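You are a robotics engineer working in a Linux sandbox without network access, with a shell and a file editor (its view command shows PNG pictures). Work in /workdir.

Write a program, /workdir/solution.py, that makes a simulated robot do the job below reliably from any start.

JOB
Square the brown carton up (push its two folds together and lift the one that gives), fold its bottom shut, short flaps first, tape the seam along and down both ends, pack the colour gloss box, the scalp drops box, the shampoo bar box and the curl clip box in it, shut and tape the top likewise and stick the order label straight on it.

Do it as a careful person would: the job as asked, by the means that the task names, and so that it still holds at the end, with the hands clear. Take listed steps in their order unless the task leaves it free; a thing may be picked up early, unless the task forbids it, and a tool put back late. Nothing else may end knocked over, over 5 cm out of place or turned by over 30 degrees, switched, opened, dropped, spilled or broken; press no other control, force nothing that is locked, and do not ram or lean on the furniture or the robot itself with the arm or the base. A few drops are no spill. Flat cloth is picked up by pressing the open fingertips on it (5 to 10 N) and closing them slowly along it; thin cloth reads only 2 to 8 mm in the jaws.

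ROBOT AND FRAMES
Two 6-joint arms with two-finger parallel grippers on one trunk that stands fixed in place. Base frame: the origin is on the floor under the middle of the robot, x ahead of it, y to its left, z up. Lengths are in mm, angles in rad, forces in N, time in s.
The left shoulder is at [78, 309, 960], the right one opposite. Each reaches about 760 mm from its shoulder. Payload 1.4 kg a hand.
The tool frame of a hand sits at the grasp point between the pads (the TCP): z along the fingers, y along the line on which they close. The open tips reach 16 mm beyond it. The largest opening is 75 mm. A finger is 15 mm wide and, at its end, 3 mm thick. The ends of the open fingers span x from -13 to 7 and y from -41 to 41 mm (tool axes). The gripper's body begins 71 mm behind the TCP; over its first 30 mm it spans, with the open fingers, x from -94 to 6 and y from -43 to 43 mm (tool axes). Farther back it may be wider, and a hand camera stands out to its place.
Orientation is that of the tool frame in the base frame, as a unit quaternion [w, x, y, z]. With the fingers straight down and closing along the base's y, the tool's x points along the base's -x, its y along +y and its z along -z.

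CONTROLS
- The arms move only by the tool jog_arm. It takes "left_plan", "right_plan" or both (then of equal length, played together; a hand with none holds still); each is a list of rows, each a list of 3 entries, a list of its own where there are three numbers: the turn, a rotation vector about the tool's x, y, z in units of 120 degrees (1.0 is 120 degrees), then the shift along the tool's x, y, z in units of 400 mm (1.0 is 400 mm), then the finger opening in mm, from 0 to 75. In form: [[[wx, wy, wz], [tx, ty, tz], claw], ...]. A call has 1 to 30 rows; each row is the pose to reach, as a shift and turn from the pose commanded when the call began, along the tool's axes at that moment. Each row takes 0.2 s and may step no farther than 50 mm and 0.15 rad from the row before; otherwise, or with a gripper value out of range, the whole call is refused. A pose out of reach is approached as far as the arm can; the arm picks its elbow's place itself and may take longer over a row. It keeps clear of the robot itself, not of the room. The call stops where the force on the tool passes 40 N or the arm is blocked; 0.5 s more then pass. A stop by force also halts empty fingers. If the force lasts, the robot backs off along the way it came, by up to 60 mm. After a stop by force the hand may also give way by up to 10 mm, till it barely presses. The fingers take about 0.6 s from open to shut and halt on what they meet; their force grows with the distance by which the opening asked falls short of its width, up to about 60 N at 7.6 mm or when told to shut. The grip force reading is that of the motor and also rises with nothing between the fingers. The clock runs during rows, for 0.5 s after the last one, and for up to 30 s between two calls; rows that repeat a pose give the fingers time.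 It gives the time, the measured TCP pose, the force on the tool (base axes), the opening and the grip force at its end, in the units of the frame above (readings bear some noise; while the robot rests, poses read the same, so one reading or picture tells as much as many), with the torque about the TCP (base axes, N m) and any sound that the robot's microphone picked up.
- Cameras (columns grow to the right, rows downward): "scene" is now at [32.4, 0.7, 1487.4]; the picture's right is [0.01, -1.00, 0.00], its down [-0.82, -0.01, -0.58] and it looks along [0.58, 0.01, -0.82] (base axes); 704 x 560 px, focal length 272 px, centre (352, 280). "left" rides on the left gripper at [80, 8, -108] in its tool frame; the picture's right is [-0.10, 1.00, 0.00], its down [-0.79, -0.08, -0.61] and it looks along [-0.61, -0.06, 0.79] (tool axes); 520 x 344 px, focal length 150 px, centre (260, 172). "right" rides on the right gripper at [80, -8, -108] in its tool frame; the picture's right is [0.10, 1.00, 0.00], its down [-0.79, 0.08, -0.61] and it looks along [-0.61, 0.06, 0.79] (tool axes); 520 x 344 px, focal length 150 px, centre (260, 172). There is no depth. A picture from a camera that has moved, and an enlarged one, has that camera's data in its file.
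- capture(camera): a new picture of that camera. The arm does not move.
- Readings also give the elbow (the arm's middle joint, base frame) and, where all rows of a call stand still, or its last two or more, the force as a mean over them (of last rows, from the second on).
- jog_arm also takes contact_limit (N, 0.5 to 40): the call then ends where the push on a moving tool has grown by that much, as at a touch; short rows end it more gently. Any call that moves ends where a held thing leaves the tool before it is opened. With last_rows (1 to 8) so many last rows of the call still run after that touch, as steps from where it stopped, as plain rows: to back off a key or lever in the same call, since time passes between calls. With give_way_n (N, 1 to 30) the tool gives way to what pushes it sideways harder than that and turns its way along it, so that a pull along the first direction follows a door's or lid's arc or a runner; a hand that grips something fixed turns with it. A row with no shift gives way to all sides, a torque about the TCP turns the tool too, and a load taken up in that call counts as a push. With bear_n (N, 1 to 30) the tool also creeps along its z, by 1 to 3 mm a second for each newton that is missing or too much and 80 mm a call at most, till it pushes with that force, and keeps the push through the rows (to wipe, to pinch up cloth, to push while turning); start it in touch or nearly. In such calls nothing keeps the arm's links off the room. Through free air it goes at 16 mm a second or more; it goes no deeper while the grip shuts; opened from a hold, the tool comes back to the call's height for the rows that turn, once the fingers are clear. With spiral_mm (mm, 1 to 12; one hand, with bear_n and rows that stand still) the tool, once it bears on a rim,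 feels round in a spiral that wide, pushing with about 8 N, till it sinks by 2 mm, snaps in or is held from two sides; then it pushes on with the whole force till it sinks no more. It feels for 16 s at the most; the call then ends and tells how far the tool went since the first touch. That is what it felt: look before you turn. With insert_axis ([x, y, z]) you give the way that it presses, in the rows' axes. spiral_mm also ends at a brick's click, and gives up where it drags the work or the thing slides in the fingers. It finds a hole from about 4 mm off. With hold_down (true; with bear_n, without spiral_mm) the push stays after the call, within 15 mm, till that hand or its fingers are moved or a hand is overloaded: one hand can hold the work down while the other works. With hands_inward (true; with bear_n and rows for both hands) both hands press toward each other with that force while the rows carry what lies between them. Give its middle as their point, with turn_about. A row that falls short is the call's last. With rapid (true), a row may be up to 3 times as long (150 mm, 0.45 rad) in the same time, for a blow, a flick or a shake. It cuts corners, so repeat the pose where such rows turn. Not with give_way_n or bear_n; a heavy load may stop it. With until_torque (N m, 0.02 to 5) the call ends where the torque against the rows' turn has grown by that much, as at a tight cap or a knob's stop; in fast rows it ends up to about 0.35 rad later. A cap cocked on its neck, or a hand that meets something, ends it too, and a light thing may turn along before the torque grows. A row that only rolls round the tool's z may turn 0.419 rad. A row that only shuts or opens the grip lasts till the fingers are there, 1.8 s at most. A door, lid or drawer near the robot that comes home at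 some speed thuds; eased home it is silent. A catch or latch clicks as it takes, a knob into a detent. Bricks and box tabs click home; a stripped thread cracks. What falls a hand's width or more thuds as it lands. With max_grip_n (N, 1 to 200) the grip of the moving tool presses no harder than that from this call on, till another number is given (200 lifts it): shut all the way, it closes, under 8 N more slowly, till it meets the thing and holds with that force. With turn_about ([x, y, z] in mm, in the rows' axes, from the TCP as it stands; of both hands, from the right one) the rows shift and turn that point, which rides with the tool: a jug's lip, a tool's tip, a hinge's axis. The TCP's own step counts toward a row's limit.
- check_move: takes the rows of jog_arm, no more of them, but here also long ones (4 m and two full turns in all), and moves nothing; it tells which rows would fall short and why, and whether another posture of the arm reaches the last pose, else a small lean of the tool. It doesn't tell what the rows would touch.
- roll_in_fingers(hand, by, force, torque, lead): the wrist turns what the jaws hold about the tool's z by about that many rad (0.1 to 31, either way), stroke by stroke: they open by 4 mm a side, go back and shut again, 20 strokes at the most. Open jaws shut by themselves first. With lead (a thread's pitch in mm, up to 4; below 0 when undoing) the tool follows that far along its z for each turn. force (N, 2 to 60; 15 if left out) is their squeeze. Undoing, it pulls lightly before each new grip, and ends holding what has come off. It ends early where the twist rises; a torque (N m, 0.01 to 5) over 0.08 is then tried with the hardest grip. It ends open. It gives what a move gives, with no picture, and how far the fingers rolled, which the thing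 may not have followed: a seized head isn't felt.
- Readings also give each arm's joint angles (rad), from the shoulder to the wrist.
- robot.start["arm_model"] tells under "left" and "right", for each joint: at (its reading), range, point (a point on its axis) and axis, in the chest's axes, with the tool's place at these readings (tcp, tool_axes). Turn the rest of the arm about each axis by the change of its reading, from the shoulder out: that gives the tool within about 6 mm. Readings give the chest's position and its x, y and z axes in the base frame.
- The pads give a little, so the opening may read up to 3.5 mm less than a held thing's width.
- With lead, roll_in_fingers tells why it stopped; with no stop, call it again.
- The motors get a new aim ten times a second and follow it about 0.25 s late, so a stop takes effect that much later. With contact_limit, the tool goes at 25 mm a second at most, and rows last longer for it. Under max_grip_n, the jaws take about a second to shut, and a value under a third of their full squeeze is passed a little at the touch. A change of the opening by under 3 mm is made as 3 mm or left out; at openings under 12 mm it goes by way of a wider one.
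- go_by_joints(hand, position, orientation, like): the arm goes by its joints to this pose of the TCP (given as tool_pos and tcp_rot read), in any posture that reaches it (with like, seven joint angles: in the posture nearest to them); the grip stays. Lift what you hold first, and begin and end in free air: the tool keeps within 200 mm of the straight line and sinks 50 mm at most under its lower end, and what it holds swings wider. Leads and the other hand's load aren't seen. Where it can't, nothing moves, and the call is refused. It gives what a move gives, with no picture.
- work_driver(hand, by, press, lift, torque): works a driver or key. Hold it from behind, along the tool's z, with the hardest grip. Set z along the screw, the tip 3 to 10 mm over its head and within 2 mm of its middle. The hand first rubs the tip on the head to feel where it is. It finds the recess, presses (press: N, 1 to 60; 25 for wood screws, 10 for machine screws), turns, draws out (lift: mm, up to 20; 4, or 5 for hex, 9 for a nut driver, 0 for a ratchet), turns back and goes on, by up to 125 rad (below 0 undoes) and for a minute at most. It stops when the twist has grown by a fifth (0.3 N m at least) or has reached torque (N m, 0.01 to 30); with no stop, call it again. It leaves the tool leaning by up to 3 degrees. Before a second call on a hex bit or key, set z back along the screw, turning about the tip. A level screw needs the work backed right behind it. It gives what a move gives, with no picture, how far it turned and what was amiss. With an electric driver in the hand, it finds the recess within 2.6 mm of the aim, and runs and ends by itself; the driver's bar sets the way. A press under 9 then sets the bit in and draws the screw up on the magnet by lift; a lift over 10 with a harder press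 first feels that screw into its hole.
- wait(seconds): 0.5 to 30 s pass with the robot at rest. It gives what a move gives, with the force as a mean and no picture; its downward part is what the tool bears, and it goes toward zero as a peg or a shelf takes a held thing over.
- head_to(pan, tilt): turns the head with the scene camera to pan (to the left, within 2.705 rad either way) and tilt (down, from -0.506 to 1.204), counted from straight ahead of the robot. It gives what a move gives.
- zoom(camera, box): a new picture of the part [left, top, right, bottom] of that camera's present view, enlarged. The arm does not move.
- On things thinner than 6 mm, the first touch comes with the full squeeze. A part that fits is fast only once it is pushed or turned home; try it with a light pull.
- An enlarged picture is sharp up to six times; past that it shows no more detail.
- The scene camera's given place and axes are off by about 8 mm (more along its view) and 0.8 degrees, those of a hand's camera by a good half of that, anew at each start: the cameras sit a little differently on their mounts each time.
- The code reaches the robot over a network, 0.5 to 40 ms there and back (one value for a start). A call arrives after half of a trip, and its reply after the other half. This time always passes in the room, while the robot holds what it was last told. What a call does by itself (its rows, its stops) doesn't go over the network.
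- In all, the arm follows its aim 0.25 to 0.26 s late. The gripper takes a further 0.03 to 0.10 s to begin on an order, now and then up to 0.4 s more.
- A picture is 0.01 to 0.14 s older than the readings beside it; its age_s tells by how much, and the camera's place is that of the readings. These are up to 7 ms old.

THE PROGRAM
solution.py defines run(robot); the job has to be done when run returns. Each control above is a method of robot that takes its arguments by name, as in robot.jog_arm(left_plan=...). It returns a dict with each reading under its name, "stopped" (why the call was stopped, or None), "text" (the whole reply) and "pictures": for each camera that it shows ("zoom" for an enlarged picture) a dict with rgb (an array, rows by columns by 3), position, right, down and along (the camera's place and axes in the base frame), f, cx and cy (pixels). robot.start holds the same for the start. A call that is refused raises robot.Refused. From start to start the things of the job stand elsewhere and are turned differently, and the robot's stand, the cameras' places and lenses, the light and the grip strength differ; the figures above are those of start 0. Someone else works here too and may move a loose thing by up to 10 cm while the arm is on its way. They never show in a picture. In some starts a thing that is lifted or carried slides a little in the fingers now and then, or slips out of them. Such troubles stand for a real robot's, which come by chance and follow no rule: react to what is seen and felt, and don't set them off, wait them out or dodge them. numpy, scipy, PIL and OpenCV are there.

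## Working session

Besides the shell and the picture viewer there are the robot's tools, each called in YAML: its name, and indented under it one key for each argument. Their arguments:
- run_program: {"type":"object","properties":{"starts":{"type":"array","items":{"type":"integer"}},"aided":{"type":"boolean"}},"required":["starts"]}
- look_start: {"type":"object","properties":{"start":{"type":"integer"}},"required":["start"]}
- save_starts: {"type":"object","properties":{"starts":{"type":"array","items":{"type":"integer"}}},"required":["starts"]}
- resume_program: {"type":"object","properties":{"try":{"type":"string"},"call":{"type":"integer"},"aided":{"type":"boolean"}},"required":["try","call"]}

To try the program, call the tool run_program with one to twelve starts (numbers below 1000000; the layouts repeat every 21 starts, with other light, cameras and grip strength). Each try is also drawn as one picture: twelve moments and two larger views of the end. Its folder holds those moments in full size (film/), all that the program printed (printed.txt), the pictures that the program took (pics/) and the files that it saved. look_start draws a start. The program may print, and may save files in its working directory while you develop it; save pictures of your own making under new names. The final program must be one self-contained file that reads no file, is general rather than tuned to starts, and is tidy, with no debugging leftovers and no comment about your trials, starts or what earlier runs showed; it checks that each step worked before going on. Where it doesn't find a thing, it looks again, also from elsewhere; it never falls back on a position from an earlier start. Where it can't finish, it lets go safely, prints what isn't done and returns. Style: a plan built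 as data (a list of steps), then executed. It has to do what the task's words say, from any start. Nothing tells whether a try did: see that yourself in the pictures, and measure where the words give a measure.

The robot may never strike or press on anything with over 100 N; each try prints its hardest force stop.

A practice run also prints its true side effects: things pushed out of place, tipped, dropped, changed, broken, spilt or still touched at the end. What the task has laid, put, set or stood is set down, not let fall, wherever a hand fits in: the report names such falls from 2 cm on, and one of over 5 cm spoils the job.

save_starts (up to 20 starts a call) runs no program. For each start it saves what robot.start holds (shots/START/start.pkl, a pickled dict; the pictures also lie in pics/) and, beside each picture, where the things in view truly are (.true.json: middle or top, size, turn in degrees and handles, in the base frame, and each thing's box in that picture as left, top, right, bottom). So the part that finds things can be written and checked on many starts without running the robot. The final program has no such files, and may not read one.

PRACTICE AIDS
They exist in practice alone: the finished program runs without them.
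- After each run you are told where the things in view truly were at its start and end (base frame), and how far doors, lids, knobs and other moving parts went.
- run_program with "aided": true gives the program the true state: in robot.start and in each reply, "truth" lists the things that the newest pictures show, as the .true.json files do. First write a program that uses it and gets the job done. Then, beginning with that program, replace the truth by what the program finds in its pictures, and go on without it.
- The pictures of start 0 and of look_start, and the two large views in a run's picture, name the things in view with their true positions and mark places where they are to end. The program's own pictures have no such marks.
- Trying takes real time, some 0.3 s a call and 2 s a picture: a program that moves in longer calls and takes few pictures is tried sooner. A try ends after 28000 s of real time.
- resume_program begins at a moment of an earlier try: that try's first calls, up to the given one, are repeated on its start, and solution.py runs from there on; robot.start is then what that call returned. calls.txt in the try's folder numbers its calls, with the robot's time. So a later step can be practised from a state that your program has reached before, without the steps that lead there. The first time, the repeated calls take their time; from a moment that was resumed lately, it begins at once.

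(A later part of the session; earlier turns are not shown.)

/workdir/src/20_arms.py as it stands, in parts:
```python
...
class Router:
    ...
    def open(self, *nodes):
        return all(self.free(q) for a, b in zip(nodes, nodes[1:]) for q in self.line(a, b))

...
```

```bash
cd /workdir && cat src/30_things.py src/60_job.py src/70_carton.py src/72_flaps.py src/74_tape.py
```

```text
# ---------------------------------------------------------------- the things of the job

TABLE = 740.0
LENGTH, WIDTH, HEIGHT, BOARD, FLAP = 220.0, 150.0, 96.0, 3.5, 76.0
WALLS = ("front", "right", "back", "left")
BOTTOM, TOP = -1, 1
BOXES = {"colour gloss box": (36, 125, 36), "scalp drops box": (36, 100, 36), "shampoo bar box": (50, 70, 30), "curl clip box": (45, 65, 25)}
TRUNK = [standing(0, 0, 0, 0, (100, 100, 1550)), standing(10, 0, 832, 0, (304, 864, 29))]


@dataclass
class Carton:
    """Its axes run along the front wall from right to left, from front to back, and from bottom to top.

    The angle between its walls is 2 when it is flat; a flap's angle is 0 in line with its wall and 90 when shut.
    """
    centre: np.ndarray
    axes: np.ndarray
    angle: float = 90.0
    flaps: dict = field(default_factory=lambda: dict.fromkeys(product(WALLS, (BOTTOM, TOP)), 0.0))

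    @property
    def along(self):
        return self.axes[:, 0]

    def creases(self):
        """The middles of the four creases between the walls, from the front wall's left end round."""
        long, short = LENGTH * self.along, WIDTH * (sin(self.angle) * self.axes[:, 1] - cos(self.angle) * self.along)
        return [self.centre + (i * long + j * short) / 2 for i, j in ((1, -1), (-1, -1), (-1, 1), (1, 1))]

    def wall(self, name):
        """A wall, with its x along it, its y inward and its z toward the top."""
        k = WALLS.index(name)
        a, b = (self.creases() * 2)[k:k + 2]
        axes = frame(self.axes[:, 2], x=a - b)
        return Solid((a + b) / 2 - axes[:, 1] * BOARD / 2, axes, vec(norm(a - b), BOARD, HEIGHT - (0, 8)[k % 2]))

    def hinge(self, name, end):
        """The middle of a flap's crease, the way its wall runs on from there, and the way inward."""
        wall = self.wall(name)
        return wall.at(0, 0, end * wall.size[2] / 2), end * wall.axes[:, 2], wall.axes[:, 1]

    def on_flap(self, name, end, angle, radius, off=0.0):
        """A point so far from a flap's crease and so far off its outer face, with the flap at this angle."""
        point, on, inward = self.hinge(name, end)
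        return point + radius * (cos(angle) * on + sin(angle) * inward) + (BOARD / 2 + off) * (sin(angle) * on - cos(angle) * inward)

    def flap(self, name, end):
        wall, point = self.wall(name), self.hinge(name, end)[0]
        middle = self.on_flap(name, end, self.flaps[name, end], FLAP / 2, -BOARD / 2)
        return Solid(middle, frame(middle - point, x=wall.axes[:, 0]), vec(wall.size[0] - 4, BOARD, FLAP))

    def solids(self):
        return [self.wall(name) for name in WALLS] + [self.flap(*key) for key in self.flaps]

    def floor(self):
        return min(solid.corners()[:, 2].min() for solid in self.solids())

    def put(self, xy, axes=None, **changes):
        """The same carton at rest on the table somewhere else."""
        there = replace(self, centre=vec(xy[0], xy[1], 0), axes=self.axes if axes is None else axes, **changes)
        return replace(there, centre=there.centre + (TABLE - there.floor()) * EZ)

    def folded(self, names, end, angle):
        return replace(self, flaps={**self.flaps, **{(name, end): angle for name in names}})

    def sheared(self, angle):
        """At another angle, with the front wall where it is."""
        there = replace(self, angle=angle)
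        return replace(there, centre=self.centre + self.creases()[0] - there.creases()[0])


# The tape gun, in its own axes: from the handle to the roller, toward the blade's side, and up as it lies.
GUN_SIZE, GUN_WEIGHT, GUN_MASS_CENTRE = vec(307, 125, 58), 4.5, vec(18, -2, -2)
HANDLE, ROLL, ROLLER, ROLLER_RADIUS = vec(-50, -17.5, -4), vec(36, 9, 0), vec(141.5, -50, 0), 12.0
GUN_SPHERES = np.array([(u, -17.5, -4, 22) for u in range(-135, -30, 25)] + [(*(ROLL + 30 * heading(a)), 33) for a in range(0, 360, 60)]
                       + [(141.5, -50, n, 13) for n in (-16, 0, 16)] + [(100, -30, -18, 18), (122, -35, -14, 17), (122, -32, 12, 15)])


def gun_parts(gun):
    parts = (((-89, -17.5, -4), (128, 22, 40)), (ROLL, (100, 100, 58)), ((110, -35, 0), (87, 55, 58)))
    return [Solid(gun.at(*middle), gun.axes, vec(*size)) for middle, size in parts]


# ---------------------------------------------------------------- the job

class Job:
    """What is known of the table, and the means to look and to move."""

    def __init__(self, robot):
        self.body = Body(robot)
        self.things = {}
        self.carton = self.gun = self.held = None

    def solids(self, *without):
        solids = TRUNK + [solid for name, solid in self.things.items() if name not in without]
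        return solids + ([] if "carton" in without else self.carton.solids()) + ([] if "gun" in without or self.held else gun_parts(self.gun))

    def travel(self, exact=0, without=(), **goals):
        self.body.travel(self.solids(*without), exact, **goals)

    def aims(self, hand, stations, options):
        """Of these tool axes, the ones that the arm takes most easily; stations gives the waypoints for each, among their solids."""
        eases = [(min(self.body.ease(hand, stations(R), 0.0), 1.0) - R[2, 2] / 20, R) for R in options]
        return sorted(eases, key=lambda pair: -pair[0])

    def aim(self, hand, stations, options):
        ease, R = self.aims(hand, stations, options)[0]
        log("aim", hand, round(ease, 2), R[:, 2].round(2).tolist(), R[:, 0].round(2).tolist())
        return R

    def aim_both(self, stations, options, together=slice(None)):
        """Tool axes for each hand, such that the hands also keep apart at the stations that they take together."""
        ranked = {h: [(ease, R, [self.body.arms[h].spheres_at(way)[6:] for way, _ in stations(h, R)[together]])
                      for ease, R in self.aims(h, lambda R: stations(h, R), options)[:60]] for h in SIDE}

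        def score(pair, high):
            ease = min(pair[0][0], pair[1][0])
            return ease if ease <= high else min(ease, *(apart(a, b) / 25 for a, b in zip(pair[0][2], pair[1][2])))

        pair, ease = best_of(product(*ranked.values()), score)
        log("aim both", round(ease, 2), [(round(e, 2), R[:, 2].round(2).tolist(), R[:, 0].round(2).tolist()) for e, R, _ in pair])
        return {h: choice[1] for h, choice in zip(SIDE, pair)}


@lru_cache(maxsize=None)
def downward(most):
    """Tool axes that lean by up to so much from straight down, to all sides and at every roll."""
    leans = [(0, 0)] + [(lean, side) for lean in range(12, most + 1, 12) for side in np.linspace(0, 360, 6 + lean // 4, endpoint=False)]
    return [rot(heading(side + 90), -lean) @ rot(EZ, roll) @ DOWN for lean, side in leans for roll in range(0, 360, 30)]


def astride(across, leans=range(-60, 61, 5)):
    """Tool axes that close along this level line, at any lean."""
    return [frame(rot(across, lean) @ -EZ, y=side * across) for lean in leans for side in (1, -1)]


# ---------------------------------------------------------------- squaring and turning the carton

class Squaring:
    """The hands' places for squaring a flat carton: the left one pins the ledge by which the lower layer's flap
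    stands out, and so holds the left fold, while the right one pushes the right fold toward it and lifts it."""

    def __init__(self, flat):
        self.along = along = unit(level(flat.along))
        self.away = away = np.cross(along, EZ)
        left_fold, self.hinge = (level(crease) + TABLE * EZ for crease in flat.creases()[:2])
        self.ledge = left_fold - 115 * along - (HEIGHT / 2 + FLAP) * away
        self.pin = frame(0.75 * away - 0.4 * along - EZ, y=away)
        self.slant = frame(0.3 * away + 0.7 * along - 0.7 * EZ, x=-away)

    def pinning(self, depth, height, force=ZERO):
        return tip_at(self.ledge + depth * self.away + height * EZ, self.pin, force=force)

    def pushing(self, angle, radius, tilt=None, push=0.0, height=0.0):
        R = self.slant if tilt is None else frame(sin(tilt) * self.along - cos(tilt) * EZ, x=-self.away)
        point = self.hinge + radius * (sin(angle) * EZ - cos(angle) * self.along) + height * EZ
        return tip_at(point, R, force=push * (self.along + EZ / 3))


def clear_the_way(job):
    """Slide the flat carton to where it can be squared and bent past square without touching anything."""
    flat, around = job.carton, job.solids("carton")
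    loose = job.solids("carton", "table")

    def score(shift, high):
        there = flat.put(flat.centre[:2] + shift[:2], rot(EZ, shift[2] - azimuth(flat.along)) @ flat.axes)
        plan, cost = Squaring(there), norm(shift[:2]) / 400 + abs(shift[2] - azimuth(flat.along)) / 200
        ease = min(1.0, (plan.ledge[0] - job.edge) / 15)
        checks = (lambda: job.body.ease("right", [(plan.pushing(0, 166, 25), around), (plan.pushing(21, 141, 45), around), (plan.pushing(137, 110), around)]),
                  lambda: job.body.ease("left", [(plan.pinning(-8, 4), around)]),
                  lambda: min(clearance(there.sheared(angle).solids(), loose) for angle in (2, 135)) / 8)
        for check in checks:
            if ease - cost > high:
                ease = min(ease, check())
        return ease - cost

    shifts = sorted(product(range(-60, 101, 10), range(-90, 91, 10), range(75, 111, 5)), key=lambda s: norm(s[:2]))
    shift, ease = best_of(shifts, score)
    log('spot', shift, round(ease, 2))
    goal = flat.put(flat.centre[:2] + shift[:2], rot(EZ, shift[2] - azimuth(flat.along)) @ flat.axes)
    if norm(shift[:2]) > 0 or abs(shift[2] - azimuth(flat.along)) > 3:
        slide(job, goal, {"left": (115, 5, -15), "right": (-115, 5, -15)})


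def slide(job, goal, spots):
    """Drag the carton over the table with a fingertip on each of two spots, given in its own axes."""
    body, start = job.body, job.carton
    twist = wrap(azimuth(goal.along) - azimuth(start.along))
    course = {h: [start.centre + f * (goal.centre - start.centre) + rot(EZ, f * twist) @ start.axes @ spot for f in np.linspace(0, 1, 5)]
              for h, spot in spots.items()}
    among = job.solids(), job.solids("carton")
    R = job.aim_both(lambda h, axes: [(tip_at(course[h][k], axes), among[k]) for k in (0, -1)], downward(36))
    job.travel(**{h: tip_at(points[0] + 35 * EZ, R[h]) for h, points in course.items()})
    body.move(**{h: tip_at(points[0] + 8 * EZ, R[h]) for h, points in course.items()}, exact=1)
    body.move(**{h: tip_at(points[0], R[h], force=-6 * EZ) for h, points in course.items()}, hold=1, tag='press')
    body.move(**{h: [tip_at(b, R[h], force=2.5 * unit(b - a + 1e-6) - 6 * EZ) for a, b in zip(points, points[1:])] for h, points in course.items()},
              step=6, hold=1, tag='slid')
    body.move(**{h: [tip_at(points[-1], R[h]), tip_at(points[-1] + 40 * EZ, R[h])] for h, points in course.items()})
    job.carton = goal
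    log('goal', goal.centre); see(job, 'slid')


def square_up(job):
    body, flat = job.body, job.carton
    plan = Squaring(flat)
    job.travel(left=plan.pinning(-12, 35), right=plan.pushing(0, 166, 25, height=35))
    body.move(plan.pinning(-8, 10), plan.pushing(0, 166, 25, height=10), exact=1)
    body.move(plan.pinning(-8, 0, -2 * EZ), plan.pushing(0, 166, 25, height=-6), hold=2, tag='table')
    table = body.left.tip[2] - TABLE
    for depth in (-8, 1, 5, 8):
        body.move(plan.pinning(depth, table + 6), exact=3)
    body.move(plan.pinning(8, table + 3, 2 * plan.away - 12 * EZ), hold=2, tag='press')
    peek(job, body.left.tip, 70, 'left')
    body.move(right=plan.pushing(0, 142, 25, 2, height=-6), step=4, hold=2, tag='touch')
    body.move(right=[plan.pushing(angle, 141, tilt, 3) for angle, tilt in ((6, 25), (13, 32), (21, 45))], step=3, turn=2, hold=1, tag='lift')
    see(job, 'lifted')
    body.move(right=[plan.pushing(angle, radius, push=push) for angle, radius, push in ((30, 135, 3), (42, 125, 3), (60, 120, 1), (80, 120, 1), (100, 120, 1))],
              step=8, turn=3)
    body.move(right=[plan.pushing(120, 112), plan.pushing(137, 110)], step=8, hold=2, tag='over')
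    see(job, 'over')
    peek(job, body.left.tip, 70, 'left')
    body.wait(6)
    body.move(right=[plan.pushing(angle, 110) for angle in (120, 100, 80, 60)], step=12)
    body.move([plan.pinning(8, 15), plan.pinning(-35, 30)], plan.pushing(60, 150), step=15)
    job.carton = flat.sheared(85)
    see(job, 'rest')


def on_flap(flap, hold, grip):
    """The jaws on a flap: so far along it, slanted so much in its plane, and with the camera to this side."""
    shift, slant, side = hold
    along, normal, out = flap.axes.T
    return Way(flap.at(shift, 0, 10), frame(sin(slant) * along - cos(slant) * out, y=side * normal), grip, ZERO, ZERO)


def stand_up(job, xy, yaw):
    """Take the lying carton by the upper of its near flaps and turn it up, to stand at this place."""
    body, start = job.body, job.carton
    end = TOP if start.axes[0, 2] < 0 else BOTTOM
    key = ("back" if start.axes[2, 1] > 0 else "front", end)
    axis = unit(np.cross(EZ, -end * start.axes[:, 2]))
    twist = wrap(yaw - azimuth(axis))

    def station(turned, share, lift):
        there = start.put(start.centre[:2] + share * (xy - start.centre[:2]), rot(EZ, share * twist) @ rot(axis, turned) @ start.axes)
        return replace(there, centre=there.centre + lift * EZ)

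    course = [station(0, 0, 0), station(12, 0.1, 10), station(30, 0.4, 14), station(55, 0.8, 14), station(78, 1, 12), station(90, 1, -3)]
    among = [(c.flap(*key), job.solids("carton") + [s for s in c.solids() if norm(s.centre - c.flap(*key).centre) > 1]) for c in course]

    def ease(choice, high):
        hand, *hold = choice
        stations = [(on_flap(flap, hold, 50 if k in (0, 5) else 4), solids) for k, (flap, solids) in enumerate(among)]
        cost = abs(hold[0]) / 500 + abs(hold[1]) / 500
        return min(body.ease(hand, stations, high + cost), 1) - cost

    (hand, *hold), comfort = best_of(product(SIDE, (0, -25, 25, -50, 50), range(-60, 61, 5), (1, -1)), ease)
    log('hold', hand, hold, round(comfort, 2))
    take = on_flap(course[0].flap(*key), hold, 50)
    job.travel(**{hand: take.moved(-70 * take.R[:, 2])})
    body.move(**{hand: take}, step=15, exact=1)
    body.move(**{hand: Way(grip=0.0)}, hold=9, max_grip_n=25, tag='clamped')
    body.move(**{hand: [on_flap(c.flap(*key), hold, 0.0) for c in course[1:-1]]}, step=14, turn=5, tag='led')
    body.move(**{hand: on_flap(course[-1].flap(*key), hold, 0.0)}, step=8, turn=4, exact=1, tag='set')
    body.move(**{hand: Way(grip=50.0)}, hold=2, max_grip_n=200)
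    free = body.arms[hand].goal
    body.move(**{hand: free.moved(-55 * free.R[:, 2])}, step=20)
    job.carton = station(90, 1, 0)
    see(job, 'free')
def pressing(carton, name, end, angle, R, push):
    """The fingertips near the edge of a flap's outer face at this angle; a push under 0 is a gap of so many mm."""
    point = carton.on_flap(name, end, angle, 63, 3 + max(-push, 0))
    normal = unit(point - carton.on_flap(name, end, angle, 63, 100))
    return tip_at(point, R, force=max(push, 0) * np.clip(angle / 25, 0, 1) * normal)


def fold_pair(job, names, end, angle, force):
    """Fold two facing flaps at once, one with each hand, so that their pushes balance."""
    body, carton = job.body, job.carton
    names = dict(zip(SIDE, sorted(names, key=lambda name: -carton.wall(name).centre[1])))
    among = {a: job.solids("carton") + carton.folded(names.values(), end, a).solids() for a in (0, 45, 90, angle)}
    R = job.aim_both(lambda h, axes: [(pressing(carton, names[h], end, a, axes, 0 if a else -22), solids) for a, solids in among.items()], downward(60))

    def both(angles, push):
        return {h: [pressing(carton, names[h], end, a, R[h], push) for a in angles] for h in names}

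    job.travel(exact=1, **{h: pressing(carton, names[h], end, 0, R[h], -22) for h in names})
    body.move(**both([0], -9), exact=2, tag='near')
    for angles in ((0, 10, 20, 30), (45, 60), np.linspace(60, angle, 6)[1:]):
        body.move(**both(angles, force), step=6, hold=1, tag='fold')
        see(job, f'folding {angles}', 420, keep=False)
    body.wait(6)
    body.move(**both(np.linspace(angle, 0.45 * angle, 6), 0), step=10)
    body.move(**both([0.4 * angle], -10), step=10, tag='back')
    see(job, 'back', 420)


def on_seam(carton, end, along, above=0.0, aside=0.0):
    """A point on the shut end of the carton, so far from its middle toward the robot's left and away from it."""
    d = seam_way(carton)
    return carton.centre + along * d + aside * np.cross(d, EZ) + ((HEIGHT + BOARD) / 2 + above) * EZ


def seam_way(carton):
    return unit(level(carton.along)) * np.sign(carton.along[1])


def hold_shut(job, end, force):
    body, carton = job.body, job.carton
    shut = carton.folded(WALLS, end, 90)
    among = job.solids("carton") + shut.solids()
    R = job.aim("left", lambda axes: [(tip_at(on_seam(carton, end, 65, above), axes, 44), among) for above in (0, 60)], astride(np.cross(seam_way(carton), EZ)))
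    job.travel(exact=1, left=tip_at(on_seam(carton, end, 65, 62), R, 50))
    body.move(left=[tip_at(on_seam(carton, end, 65, 38), R, 50), tip_at(on_seam(carton, end, 65, 15), R, 44, -0.7 * force * EZ), tip_at(on_seam(carton, end, 65, 1), R, 40, -force * EZ)],
              step=6, hold=2, tag='shut')
    see(job, 'held', 420)
# ---------------------------------------------------------------- taping

def on_handle(gun, twist, grip):
    u, w, n = (rot(EZ, twist) @ gun.axes).T
    return Way(gun.at(*HANDLE), frame(sin(20) * u - cos(20) * n, y=-w), grip, ZERO, ZERO)


def take_gun(job):
    body, arm = job.body, job.body.right
    twist = max(range(0, 16, 3), key=lambda t: min(arm.margin(on_handle(job.gun, t, OPEN)), 0.15) - t / 1000)
    take = on_handle(job.gun, twist, OPEN)
    log('twist', twist, arm.margin(take))
    job.travel(right=take.moved(70 * EZ))
    body.move(right=take, step=15, exact=2, tag='down')
    body.move(right=Way(grip=0.0), hold=3, tag='shut')
    axes = rot(EZ, azimuth(-arm.R[:, 1]) - 90)
    grasped = job.gun.at(*HANDLE)
    grasped = grasped + axes[:, 1] * (axes[:, 1] @ (arm.p - grasped))
    job.gun = Solid(grasped - axes @ HANDLE, axes, GUN_SIZE)
    peek(job, job.gun.centre, 450); log(job.gun.centre, job.gun.yaw, [t for t in job.body.robot.truth if 'gun' in t['name']]) if job.body.robot.truth else 0
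    job.held = held = Solid(arm.R.T @ (job.gun.centre - arm.p), arm.R.T @ job.gun.axes, GUN_SIZE)
    arm.load = Load(GUN_WEIGHT, held.at(*GUN_MASS_CENTRE), np.array([(*held.at(*s[:3]), s[3]) for s in GUN_SPHERES]))
    body.move(right=arm.goal.moved(90 * EZ), step=12, hold=1, tag='lifted')
    peek(job, arm.p + 60 * arm.R[:, 0], 400, 'right')


def rolling(job, end, s, h, pitch, force=ZERO):
    """The gun with its roller so far along the seam and above it, and its handle so steeply ahead."""
    d = seam_way(job.carton)
    u, w = -cos(pitch) * d - sin(pitch) * EZ, cos(pitch) * EZ - sin(pitch) * d
    R = np.column_stack([u, w, np.cross(u, w)]) @ job.held.axes.T
    lever = R @ job.held.at(*ROLLER)
    return Way(on_seam(job.carton, end, s, h) - lever, R, 0.0, force, np.cross(lever, force) / 1000)


def tape(job, end):
    body, d = job.body, seam_way(job.carton)
    half = LENGTH / 2 + BOARD
    def look(s, h):
        peek(job, on_seam(job.carton, end, s, h), 260, 'left'); see(job, f's={s}', 420, keep=False)
        log('   ', [t for t in job.body.robot.truth if 'tape' in t['name']])
    job.travel(right=rolling(job, end, -half - 40, -55, 88))
    body.move(right=rolling(job, end, -half - 22, -55, 88), step=10, exact=2, tag='near')
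    look(-half, -55)
    body.move(right=rolling(job, end, -half - 12, -55, 88, 4 * d), step=4, hold=2, tag='press')
    look(-half, -55)
    body.move(right=rolling(job, end, -half - 12, -10, 88, 4 * d + 1.5 * EZ), step=6, hold=1, tag='up')
    look(-half, -10)
    body.move(right=[rolling(job, end, -half - 12 * cos(a), 12 * sin(a), 88, 4 * (cos(a) * d - sin(a) * EZ) + 1.5 * (sin(a) * d + cos(a) * EZ)) for a in (0, 30, 60, 90)], step=5, hold=1, tag='round')
    look(-half, 10)
    body.move(right=rolling(job, end, -40, 12, 80, 1.5 * d - 6 * EZ), step=8, hold=1, tag='along')
    look(-60, 10)
```

```bash
cd /workdir && cat dev/harness.py dev/x8.py dev/mk.sh dev/last.sh dev/fake.py
```

```text
# ================================================================ development harness
import pickle, base64, time, traceback, json
np.set_printoptions(precision=1, suppress=True, linewidth=200)


def log(*a):
    with open('out.txt', 'a') as f: print(*a, file=f)


class Proxy:
    def __init__(self, robot, n=0):
        self.r, self.n, self.start, self.Refused = robot, n, robot.start, robot.Refused
        self.truth = robot.start.get('truth'); self.read = {k: list(map(float, np.atleast_1d(v))) for k, v in robot.start.items() if k.startswith(('left_', 'right_'))}
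    def __getattr__(self, name):
        f = getattr(self.r, name)
        def call(**k):
            self.n += 1
            out = f(**k)
            if 'left_tool_pos' in out: self.read = {k: list(map(float, np.atleast_1d(v))) for k, v in out.items() if k.startswith(('left_', 'right_'))}
            if name in ('capture', 'zoom'):
                self.truth = out.get('truth')
                with open('truth.jsonl', 'a') as g: g.write(json.dumps(dict(n=self.n, call=name, args=k, read=self.read, truth=self.truth)) + '\n')
            if out.get('stopped'): log('  STOP', self.n, out['stopped'])
            return out
        return call
    def __reduce__(self): return (dict, ())


_move = Body.move
def move(self, left=None, right=None, tag='', **k):
    for h, ws in (('left', left), ('right', right)):
        if ws is not None:
            last = self.arms[h].goal; m = 9
            for w in ws if isinstance(ws, list) else [ws]:
                last = w.after(last); m = min(m, self.arms[h].margin(last))
            if m < 0.04: log('  !! reach', tag, h, round(m, 2))
    ok = _move(self, left, right, **k)
    if tag:
        for h, ws in (('left', left), ('right', right)):
            a = self.arms[h]
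            if ws is not None: log(f"  {tag} #{self.robot.n} t={self.last['t']} {h[0]} tip={a.tip} e={a.p - a.goal.p} re={np.degrees(rotvec(a.R @ a.goal.R.T))} w={a.width}")
    return ok
Body.move = move


_nodes = Router.nodes
def nodes(self):
    out = _nodes(self)
    if out is None: log('  no route', self.arm.hand, [(int(g.argmin()), round(float(g.min()))) for _, g in self.ends], len(self.retreats(self.start)), len(self.retreats(self.end)), self.start.round(2).tolist(), self.end.round(2).tolist())
    return out
Router.nodes = nodes


def project(pic, X):
    d = np.asarray(X, float) - pic["position"]
    z = d @ pic["along"]
    return np.stack([pic["cx"] + pic["f"] * (d @ pic["right"]) / z, pic["cy"] + pic["f"] * (d @ pic["down"]) / z], -1)


def peek(job, X, size, cam='scene'):
    """zoom picture round X"""
    robot = job.body.robot
    if cam != 'scene' or getattr(job, '_scene', None) is None:
        base = robot.capture(camera=cam)['pictures'][cam]
        base = dict(base, shape=base['rgb'].shape, rgb=None)
        if cam == 'scene': job._scene = base
    else: base = job._scene
    u, v = project(base, X); H, W = base['shape'][:2]
    w = min(W, size * base['f'] / ((np.array(X) - base['position']) @ base['along'])); h = w * H / W
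    u = np.clip(u, w / 2, W - w / 2); v = np.clip(v, h / 2, H - h / 2)
    return robot.zoom(camera=cam, box=[int(u - w / 2), int(v - h / 2), int(u + w / 2), int(v + h / 2)])['pictures']['zoom']


def true_carton(truth, prior):
    T = {t['name'].replace('brown carton', '').strip(): t for t in truth if t['name'].startswith('brown carton')}
    c = replace(prior, flaps=dict(prior.flaps))
    for w in ('right', 'left', 'back'):
        if w + ' wall' in T: c.angle = T[w + ' wall']['now'] if w != 'back' else 180 - T['back wall']['now']
    for (w, e) in c.flaps:
        k = f"{w} {'top' if e > 0 else 'bottom'} flap"
        if k in T: c.flaps[w, e] = T[k]['now']
    def at(x): return replace(c, centre=c.centre + x[:3], axes=Rotation.from_rotvec(x[3:] / 100).as_matrix() @ c.axes)
    def res(x):
        m = at(x); r = [x * 0.01]
        for w in WALLS:
            k = '' if w == 'front' else w + ' wall'
            if k in T: r.append(m.wall(w).centre - T[k]['centre'])
            for e in (-1, 1):
                k = f"{w} {'top' if e > 0 else 'bottom'} flap"
                if k in T: r.append(m.hinge(w, e)[0] - T[k]['pivot'])
        return np.concatenate(r)
    s = optimize.least_squares(res, np.zeros(6))
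    return at(s.x), float(np.abs(s.fun).max()), T


def see(job, tag='', size=620, keep=True):
    peek(job, job.carton.centre, size)
    c, err, T = true_carton(job.body.robot.truth, job.carton)
    fl = ' '.join(f"{k.split()[0][0]}{k.split()[1][0]}={t['now']:.0f}" for k, t in sorted(T.items()) if 'flap' in k)
    up = c.axes[:, np.argmax(np.abs(c.axes[2]))]; up = up * np.sign(up[2])
    log(f"  SEE {tag} #{job.body.robot.n} c={c.centre} psi={azimuth(c.along):.1f} up={(up[:2]*57.3)} ang={c.angle:.1f} {fl} err={err:.1f}")
    if keep: job.carton = c
    return c


def see_gun(job, size=450):
    peek(job, job.gun.centre, size)
    t = [t for t in job.body.robot.truth if t['name'] == 'red tape gun'][0]
    log('  GUN', t)
    job.gun = Solid(vec(*t['centre']), rot(EZ, t['yaw']), GUN_SIZE)


def true_survey(job):
    robot = job.body.robot
    for h, zero, shift in (('left', (0.69, 0.35, -0.49, -4.44, 1.61, -0.68), (-18, 1.5, 2.7)), ('right', (0.46, 0.35, -0.09, 2.05, 1.33, -0.91), (10, 1, 4.1))):
        job.body.arms[h].__init__(h, job.body.last, np.radians(zero), vec(*shift))
    job.body.take(robot.head_to(pan=-0.3, tilt=0.95))
    job.body.travel(TRUNK + [standing(800, 0, 0, 0, (1100, 2000, 800))], left=Way(vec(300, 430, 960), DOWN, OPEN), right=Way(vec(200, -560, 960), rot(EZ, -45) @ DOWN, OPEN))
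    truth = robot.capture(camera='scene')['truth']
    T = {t['name']: t for t in robot.start['truth'] + truth}
    log({k: (t.get('centre'), t.get('size'), t.get('yaw')) for k, t in T.items() if not k.startswith('brown carton ')})
    for k in list(BOXES) + ['label feeder', 'carton leaflet', 'red tape gun']:
        if k in T: job.things[k] = Solid(vec(*T[k]['centre']), rot(EZ, T[k]['yaw']), vec(*T[k]['size']))
    g = job.things.pop('red tape gun', Solid(vec(464, -536, 769), rot(EZ, 10), vec(307, 125, 58))); job.gun = g
    job.things.setdefault('carton leaflet', standing(769, -240, TABLE, -90, (420, 193, 265)))
    job.edge = 254; job.things['table'] = standing(job.edge + 400, 0, TABLE - 40, 0, (800, 2000, 40))
    a = heading(T['brown carton']['yaw'] + 180)
    prior = Carton(vec(*T['brown carton']['centre']) - 75 * a, np.column_stack([a, EZ, np.cross(a, EZ)]), 2.0)
    job.carton = true_carton(list(T.values()), prior)[0]


def run(robot):
    g = globals()
    first = 0
    if g.get('STATE'):
        first, n, job = pickle.loads(base64.b64decode(STATE))
        job = thaw(job); job.body.robot = Proxy(robot, n)
        job.body.last = dict(job.body.last); vars(job).setdefault('held', None)
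        job.things = {k: v for k, v in job.things.items() if not k.startswith('gun ')}
    else:
        job = Job(Proxy(robot))
    names = [s[0] for s in STEPS]
    if isinstance(first, str): first = names.index(first) + 1
    for name, step, *args in STEPS[first:]:
        t0 = time.process_time()
        try:
            step(job, *args)
        except Exception:
            log(traceback.format_exc()[-900:]); print('failed in', name); return
        log(f"== {name} done #{job.body.robot.n} t={job.body.last['t']} cpu={time.process_time() - t0:.1f}")
        job.body.last = {k: v for k, v in job.body.last.items() if k not in ('pictures', 'truth', 'arm_model')}
        with open(f'state_{name}.txt', 'w') as f:
            f.write(f"{job.body.robot.n} " + base64.b64encode(pickle.dumps((name, job.body.robot.n, freeze(job)))).decode())


def freeze(o):
    if isinstance(o, Proxy): return None
    if isinstance(o, np.ndarray): return ('__array__', o.tolist(), o.shape, str(o.dtype))
    if isinstance(o, dict): return {k: freeze(v) for k, v in o.items()}
    if isinstance(o, list): return [freeze(v) for v in o]
    if isinstance(o, tuple): return tuple(freeze(v) for v in o)
    if isinstance(o, np.generic): return o.item()
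    if type(o).__name__ in globals() and hasattr(o, '__dict__'): return ('__obj__', type(o).__name__, freeze(vars(o)))
    return o


def thaw(o):
    if isinstance(o, tuple) and o and isinstance(o[0], str) and o[0] == '__array__': return np.array(o[1], o[3]).reshape(o[2])
    if isinstance(o, tuple) and o and isinstance(o[0], str) and o[0] == '__obj__':
        x = object.__new__(globals()[o[1]]); x.__dict__.update(thaw(o[2]))
        if isinstance(x, Body): x.left, x.right = x.arms['left'], x.arms['right']
        return x
    if isinstance(o, dict): return {k: thaw(v) for k, v in o.items()}
    if isinstance(o, list): return [thaw(v) for v in o]
    if isinstance(o, tuple): return tuple(thaw(v) for v in o)
    return o



def gaze(job, hand, target, toward, distance=300, size=None, within=25, avoid=()):
    arm = job.body.arms[hand]; solids = job.solids()
    others = [job.body.arms[OTHER[hand]].spheres_at(w) for w in [job.body.arms[OTHER[hand]].goal, *avoid]]
    def way(R): return Way(target - distance * R[:, 2] - R @ vec(80, 8 * SIDE[hand], -108), R, arm.goal.grip, ZERO, ZERO)
    base = frame(toward, x=np.cross(toward, vec(.3, .2, .9)))
    opts = [base @ rot(heading(a), l) @ rot(EZ, r) for l in (0, within / 2, within) for a in range(0, 360, 45 if l else 360) for r in range(0, 360, 30)]
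    def score(R, high):
        e = min(1, job.body.ease(hand, [(way(R), solids)], high))
        return (e if e <= high else min(e, *(apart(arm.spheres_at(way(R)), o) / 50 for o in others))) - (1 - R[:, 2] @ unit(toward))
    R, e = best_of(opts, score); log('gaze', round(e, 2), R[:, 2].round(2).tolist())
    job.travel(**{hand: way(R)})
    if size: peek(job, target, size, hand)
half = LENGTH / 2 + BOARD
def top(job, end=BOTTOM):
    body, d = job.body, seam_way(job.carton)
    g=body.left.goal
    body.move(left=[g.moved(0*EZ,ZERO), g.moved(50*EZ,ZERO)],step=15)
    gaze(job,'left',on_seam(job.carton,end,half,-30), unit(-0.6*d-np.cross(d,EZ)*0.5-0.3*EZ), 330, avoid=[rolling(job,end,half+15,h,p) for h in (12,-55) for p in (20,45)])
    body.move(right=rolling(job, end, half-20, 12, 35, 1.5 * d - 6 * EZ), step=10, turn=2, hold=1, tag='along')
def rest(job, end=BOTTOM):
    body, d = job.body, seam_way(job.carton)
    def look(s, h):
        peek(job, on_seam(job.carton,end,half,-35), 220, 'left')
        r=body.right; log('   roller', (r.p+r.R@job.held.at(*ROLLER)-on_seam(job.carton,end,0))@np.column_stack([d,np.cross(d,EZ),EZ]))
        see(job, f's={s}', 420, keep=False)
    body.move(right=rolling(job, end, half-5, 12, 30, -3 * EZ), step=6, hold=1, tag='along')
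    look(half,0)
    body.move(right=[rolling(job, end, half+5, 15, 30),rolling(job, end, half+22, 10, 30),rolling(job, end, half+22, -18, 25)], step=6, exact=1, tag='round')
    look(half,0)
    for h,s in ((-18,6),(-38,3),(-58,0),(-78,-3)):
        body.move(right=rolling(job, end, half+s, h, 25), step=4, hold=1, tag='down')
        look(half,h)
    body.move(right=rolling(job, end, half+60, -45, 35), step=6, turn=3, hold=1, tag='away')
    look(half,-55)
STEPS=[('tape',None),('top',top),('rest',rest)]
#!/bin/bash
# mk.sh experiment.py [run step] : solution.py = src/* + harness + experiment (+ the state after that step of that run)
cd /workdir
cat src/[1-8]*.py dev/harness.py $1 > solution.py
if [ -n "$2" ]; then d=$(ls -d runs/$2*); read n s < $d/state_$3.txt; echo "STATE='$s'" >> solution.py; echo "resume $(basename $d) call $n: $(grep "^$n " $d/calls.txt)"; fi
python3 -m py_compile solution.py; date
#!/bin/bash
# usage: last.sh ncols scale [first count] ; montage of zooms of last run
d=$(ls -d /workdir/runs/*/ | tail -1); [ -n "$RUN" ] && d=/workdir/runs/$RUN/
python3 - "$d" "$@" <<'PY'
import sys,glob,os
from PIL import Image, ImageDraw
d=sys.argv[1]; n=int(sys.argv[2]); s=float(sys.argv[3])
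fs=sorted(glob.glob(d+'pics/*zoom.png'))
if len(sys.argv)>4:
    a=int(sys.argv[4]); fs=fs[a:]
    if len(sys.argv)>5: fs=fs[:int(sys.argv[5])]
w=int(704*s); h=max(int(w*Image.open(f).height/Image.open(f).width) for f in fs)
W=Image.new('RGB',(w*n,h*((len(fs)+n-1)//n)))
for j,f in enumerate(fs):
    im=Image.open(f).convert("RGB"); im=im.rotate(180) if im.width==520 and os.environ.get("FLIP") else im; im=im.resize((w,int(im.height*w/im.width)),Image.LANCZOS); ImageDraw.Draw(im).text((3,3),f.split('/')[-1][:-9],fill=(0,255,255))
    W.paste(im,(w*(j%n),h*(j//n)))
W.save('/workdir/v/a.png'); print(d,len(fs))
PY
"""Dry run of solution.py on a perfect, empty robot: checks plans and reach without the simulator."""
import sys, pickle, os, json, numpy as np
from scipy.spatial.transform import Rotation
os.makedirs('/tmp/fake', exist_ok=True); os.chdir('/tmp/fake')
if os.path.exists('out.txt'): os.remove('out.txt')
G = {'__name__': 'solution'}
import types; M = types.ModuleType('solution'); sys.modules['solution'] = M; G = M.__dict__
exec(compile(open('/workdir/solution.py').read(), 'solution.py', 'exec'), G)
class Fake:
    class Refused(Exception): pass
    def __init__(s, k):
        s.start = pickle.load(open(f'/workdir/shots/{k}/start.pkl', 'rb')); s.t = 0
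        d = json.load(open(f'/workdir/shots/{k}/pics/000_scene.true.json')); s.start['truth'] = d if isinstance(d, list) else d['things']
    def reply(s):
        b = s.body; out = dict(t=round(s.t, 1), stopped=None, text='')
        for h, a in b.arms.items():
            q = np.clip(a.solve(a.goal) - a.zero, G['LOW'], G['HIGH']); p, R = G['chain'](h, q)[:2]; x, y, z, w = Rotation.from_matrix(R).as_quat()
            out.update({h + '_tool_pos': p, h + '_tcp_rot': [w, x, y, z], h + '_joint angles': np.insert(q, 2, 0), h + '_width': a.goal.grip, h + '_force': [0, 0, 0]})
        return out
    def jog_arm(s, **k): s.t += 0.5 + 0.2 * len(k.get('left_plan') or k.get('right_plan')); return s.reply()
    def wait(s, seconds): s.t += seconds; return s.reply()
    def head_to(s, **k): s.t += 1; return s.reply()
    def zoom(s, **k): return dict(truth=s.start['truth'])
    def capture(s, camera): return dict(truth=s.start['truth'], pictures=s.start['pictures'])
f = Fake(int(sys.argv[1]) if len(sys.argv) > 1 else 12)
_play = G['Body'].play
def play(self, *a, **k): f.body = self; return _play(self, *a, **k)
G['Body'].play = play
_init = G['Body'].__init__
def init(self, r): _init(self, r); f.body = self
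G['Body'].__init__ = init
_thaw = G['thaw']
def thaw(o):
    x = _thaw(o)
    if isinstance(x, G['Body']): f.body = x
    return x
G['thaw'] = thaw
G['see_gun'] = lambda *a, **k: None
G['peek'] = lambda *a, **k: None
G['see'] = lambda job, *a, **k: job.carton
G['Arm'].learn = lambda *a: None
G['run'](f)
print(open('out.txt').read())
```

resume_program:
  try: "043_start12"
  call: 132
  aided: true

```text
start 12: the program ran to its end; ended at 259 s after 33 calls; force stops 0; side effects: po gun is still touched; picture: runs/045_start12/film.png
truly, at the start (base frame, mm): brown carton middle [440.0, -145.0, 742.0], turned -90.0 degrees; colour gloss box middle [359.0, 245.0, 758.0], turned 14.0 degrees; brown carton inside top [398.0, -145.0, 818.0], turned -90.0 degrees; scalp drops box middle [491.0, 96.0, 758.0], turned 84.0 degrees; shampoo bar box middle [310.0, 81.0, 755.0], turned -53.0 degrees; curl clip box middle [533.0, 201.0, 752.0], turned -28.0 degrees; order label middle [590.0, 80.0, 815.0], turned -90.0 degrees; brown carton left bottom flap middle [358.0, -110.0, 748.0], turned to 0.0 degrees (shut 90.0, open 0.0); brown carton front bottom flap middle [354.0, -145.0, 742.0], turned to 0.0 degrees (shut 90.0, open 0.0); brown carton left wall middle [440.0, -110.0, 748.0], turned to 2.0 degrees (shut 90.0, open 0.0); brown carton back bottom flap middle [354.0, -295.0, 751.0], turned to 0.0 degrees (shut 90.0, open 0.0); brown carton left top flap middle [522.0, -110.0, 748.0], turned to 0.0 degrees (shut 90.0, open 0.0); brown carton front top flap middle [526.0, -145.0, 742.0], turned to 0.0 degrees (shut 90.0, open 0.0); brown carton back wall middle [440.0, -295.0, 751.0], turned to 178.0 degrees (shut 90.0, open 0.0); brown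 carton back top flap middle [526.0, -295.0, 751.0], turned to 0.0 degrees (shut 90.0, open 0.0); label feeder middle [616.0, 80.0, 777.0], turned -90.0 degrees
truly, at the end (base frame, mm): brown carton middle [383.0, -186.0, 864.0], turned -68.0 degrees; colour gloss box middle [359.0, 245.0, 758.0], turned 14.0 degrees; brown carton inside top [454.0, -157.0, 906.0], turned -68.0 degrees; scalp drops box middle [491.0, 96.0, 758.0], turned 84.0 degrees; shampoo bar box middle [310.0, 81.0, 755.0], turned -53.0 degrees; curl clip box middle [533.0, 201.0, 752.0], turned -28.0 degrees; order label middle [590.0, 80.0, 815.0], turned -90.0 degrees; red tape gun middle [355.0, 95.0, 977.0], turned -70.0 degrees; brown carton left wall middle [413.0, -54.0, 864.0], turned to 89.2 degrees (shut 90.0, open 0.0); brown carton left bottom flap middle [426.0, -90.0, 908.0], turned to 90.0 degrees (shut 90.0, open 0.0); label feeder middle [616.0, 80.0, 777.0], turned -90.0 degrees; brown carton left top flap middle [413.0, -54.0, 782.0], turned to -0.0 degrees (shut 90.0, open 0.0); brown carton back bottom flap middle [490.0, -145.0, 912.0], turned to 90.3 degrees (shut 90.0, open 0.0); brown carton front bottom flap middle [418.0, -172.0, 912.0], turned to 90.3 degrees (shut 90.0, open 0.0); brown carton back wall middle [526.0, -130.0, 864.0], turned to 90.8 degrees (shut 90.0, open 0.0); brown carton back top flap middle [525.0, -131.0, 778.0], turned to 0.7 degrees (shut 90.0, open 0.0)
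truly, parts that move: brown carton left bottom flap turns from 90 (shut) to 0 (open) degrees: 0 at the start, 0 to 90 on the way, 90 at the end; brown carton front bottom flap turns from 90 (shut) to 0 (open) degrees: 0 at the start, 0 to 90.3 on the way, 90.3 at the end; brown carton left wall turns from 90 (shut) to 0 (open) degrees: 2 at the start, 2 to 89.3 on the way, 89.2 at the end; brown carton back bottom flap turns from 90 (shut) to 0 (open) degrees: 0 at the start, 0 to 90.3 on the way, 90.3 at the end; brown carton left top flap turns from 90 (shut) to 0 (open) degrees: 0 at the start, 0 to 0 on the way, -0 at the end; brown carton front top flap turns from 90 (shut) to 0 (open) degrees: 0 at the start, 0 to 0.7 on the way, 0.7 at the end; brown carton back wall turns from 90 (shut) to 0 (open) degrees: 178 at the start, 90.7 to 178 on the way, 90.8 at the end; brown carton back top flap turns from 90 (shut) to 0 (open) degrees: 0 at the start, 0 to 0.7 on the way, 0.7 at the end
```

```bash
cd /workdir && cat runs/045_start12/out.txt; FLIP=1 dev/last.sh 4 0.55 -14
```

```text
gaze 0.53 [-0.05, -0.74, -0.67]
  along #136 t=240.4 r tip=[ 388.1   77.7 1063.4] e=[-1.3  3.2  5.3] re=[ 0.5 -0.1  1.2] w=21.8
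== top done #136 t=240.4 cpu=0.1
  along #137 t=242.2 r tip=[ 380.9   94.4 1049.7] e=[ 0.4 -4.1  3.6] re=[-0.7 -0.2 -0.3] w=21.8
   roller [102.9  -2.   17.6]
  SEE s=113.5 #140 c=[ 449.5 -144.7  864. ] psi=110.2 up=[0. 0.] ang=89.2 bb=90 fb=90 lb=90 lt=-0 rb=90 err=0.4
  round #142 t=247.0 r tip=[ 368.1  132.8 1002.6] e=[ 0.3 -0.5 -0.5] re=[-0.1 -0.1 -0.1] w=21.8
   roller [134.8   0.  -18.2]
  SEE s=113.5 #145 c=[ 449.5 -144.6  864. ] psi=110.2 up=[-0.  0.] ang=89.2 bb=90 bt=1 fb=90 lb=90 lt=-0 err=0.2
  down #146 t=248.7 r tip=[372.2 120.7 998.3] e=[-1.1  2.4 -4.8] re=[-0.2  0.1  0.2] w=21.8
   roller [121.8   0.2 -22.3]
  SEE s=113.5 #149 c=[ 451.5 -149.5  864. ] psi=110.8 up=[0. 0.] ang=89.2 bb=90 fb=90 ft=1 lb=90 lt=-0 err=0.4
  down #150 t=250.8 r tip=[371.3 118.5 984.4] e=[-3.   2.9  1.4] re=[0.3 0.1 0.5] w=21.8
   roller [120.9  -0.2 -37.6]
  SEE s=113.5 #153 c=[ 452.  -151.1  864. ] psi=110.9 up=[ 0. -0.] ang=89.2 bb=90 fb=90 ft=1 lb=90 lt=-0 err=0.7
  down #154 t=253.0 r tip=[372.1 114.5 963.4] e=[-3.2  1.7  0.5] re=[-0.4  0.3  0.5] w=21.8
   roller [115.7  -1.9 -56.7]
  SEE s=113.5 #157 c=[ 453.2 -155.   864. ] psi=111.2 up=[-0. -0.] ang=89.2 bb=90 bt=1 fb=90 lb=90 lt=-0 err=0.3
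  down #158 t=255.1 r tip=[373.8 111.7 944.5] e=[-2.5  1.9  1.5] re=[-0.2  0.3  0.3] w=21.8
   roller [112.8  -1.4 -76.1]
  SEE s=113.5 #161 c=[ 454.6 -157.8  864. ] psi=112.0 up=[-0. -0.] ang=89.2 bb=90 bt=1 fb=90 lb=90 lt=-0 err=0.4
  away #162 t=258.6 r tip=[362.3 148.4 995.6] e=[ 0.3 -0.7 -5.5] re=[-1.1  0.1 -0.3] w=21.8
   roller [170.3  -1.7 -47.9]
  SEE s=113.5 #165 c=[ 454.6 -157.8  864. ] psi=112.0 up=[-0. -0.] ang=89.2 bb=90 bt=1 fb=90 lb=90 lt=-0 err=0.4
== rest done #165 t=258.6 cpu=0.5
/workdir/runs/045_start12/ 14
```

View /workdir/v/a.png

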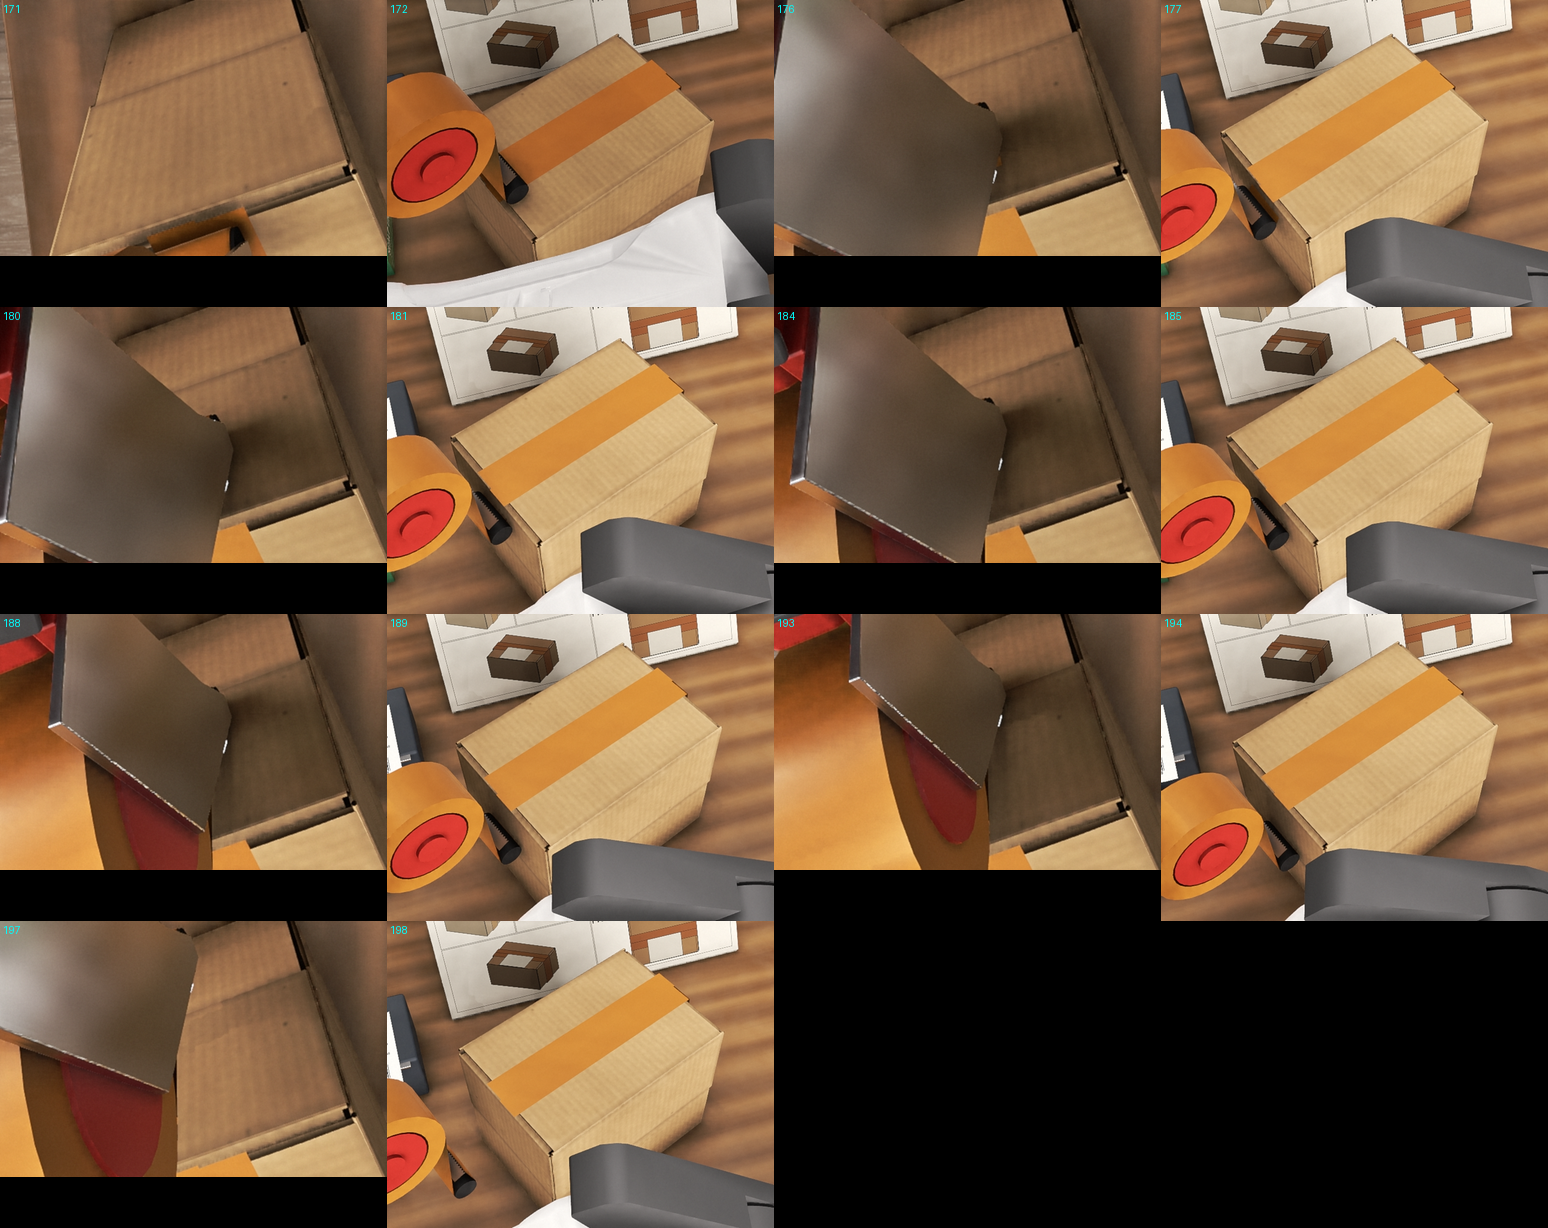

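```bash
cd /workdir; python3 -c "
from PIL import Image
a=Image.open('runs/045_start12/pics/198_zoom.png'); b=Image.open('runs/045_start12/pics/177_zoom.png'); print(a.size)
W=Image.new('RGB',(1408,1000)); W.paste(a.crop((100,30,500,400)).resize((704,650),Image.LANCZOS),(0,0)); W.paste(b.crop((100,30,620,500)).resize((704,650),Image.LANCZOS),(704,0))
c=Image.open('runs/045_start12/pics/197_zoom.png').rotate(180); W.paste(c,(0,655)); c=Image.open('runs/045_start12/pics/171_zoom.png').rotate(180); W.paste(c,(704,655)); W.save('v/a.png')"
```

```text
(704, 560)
```

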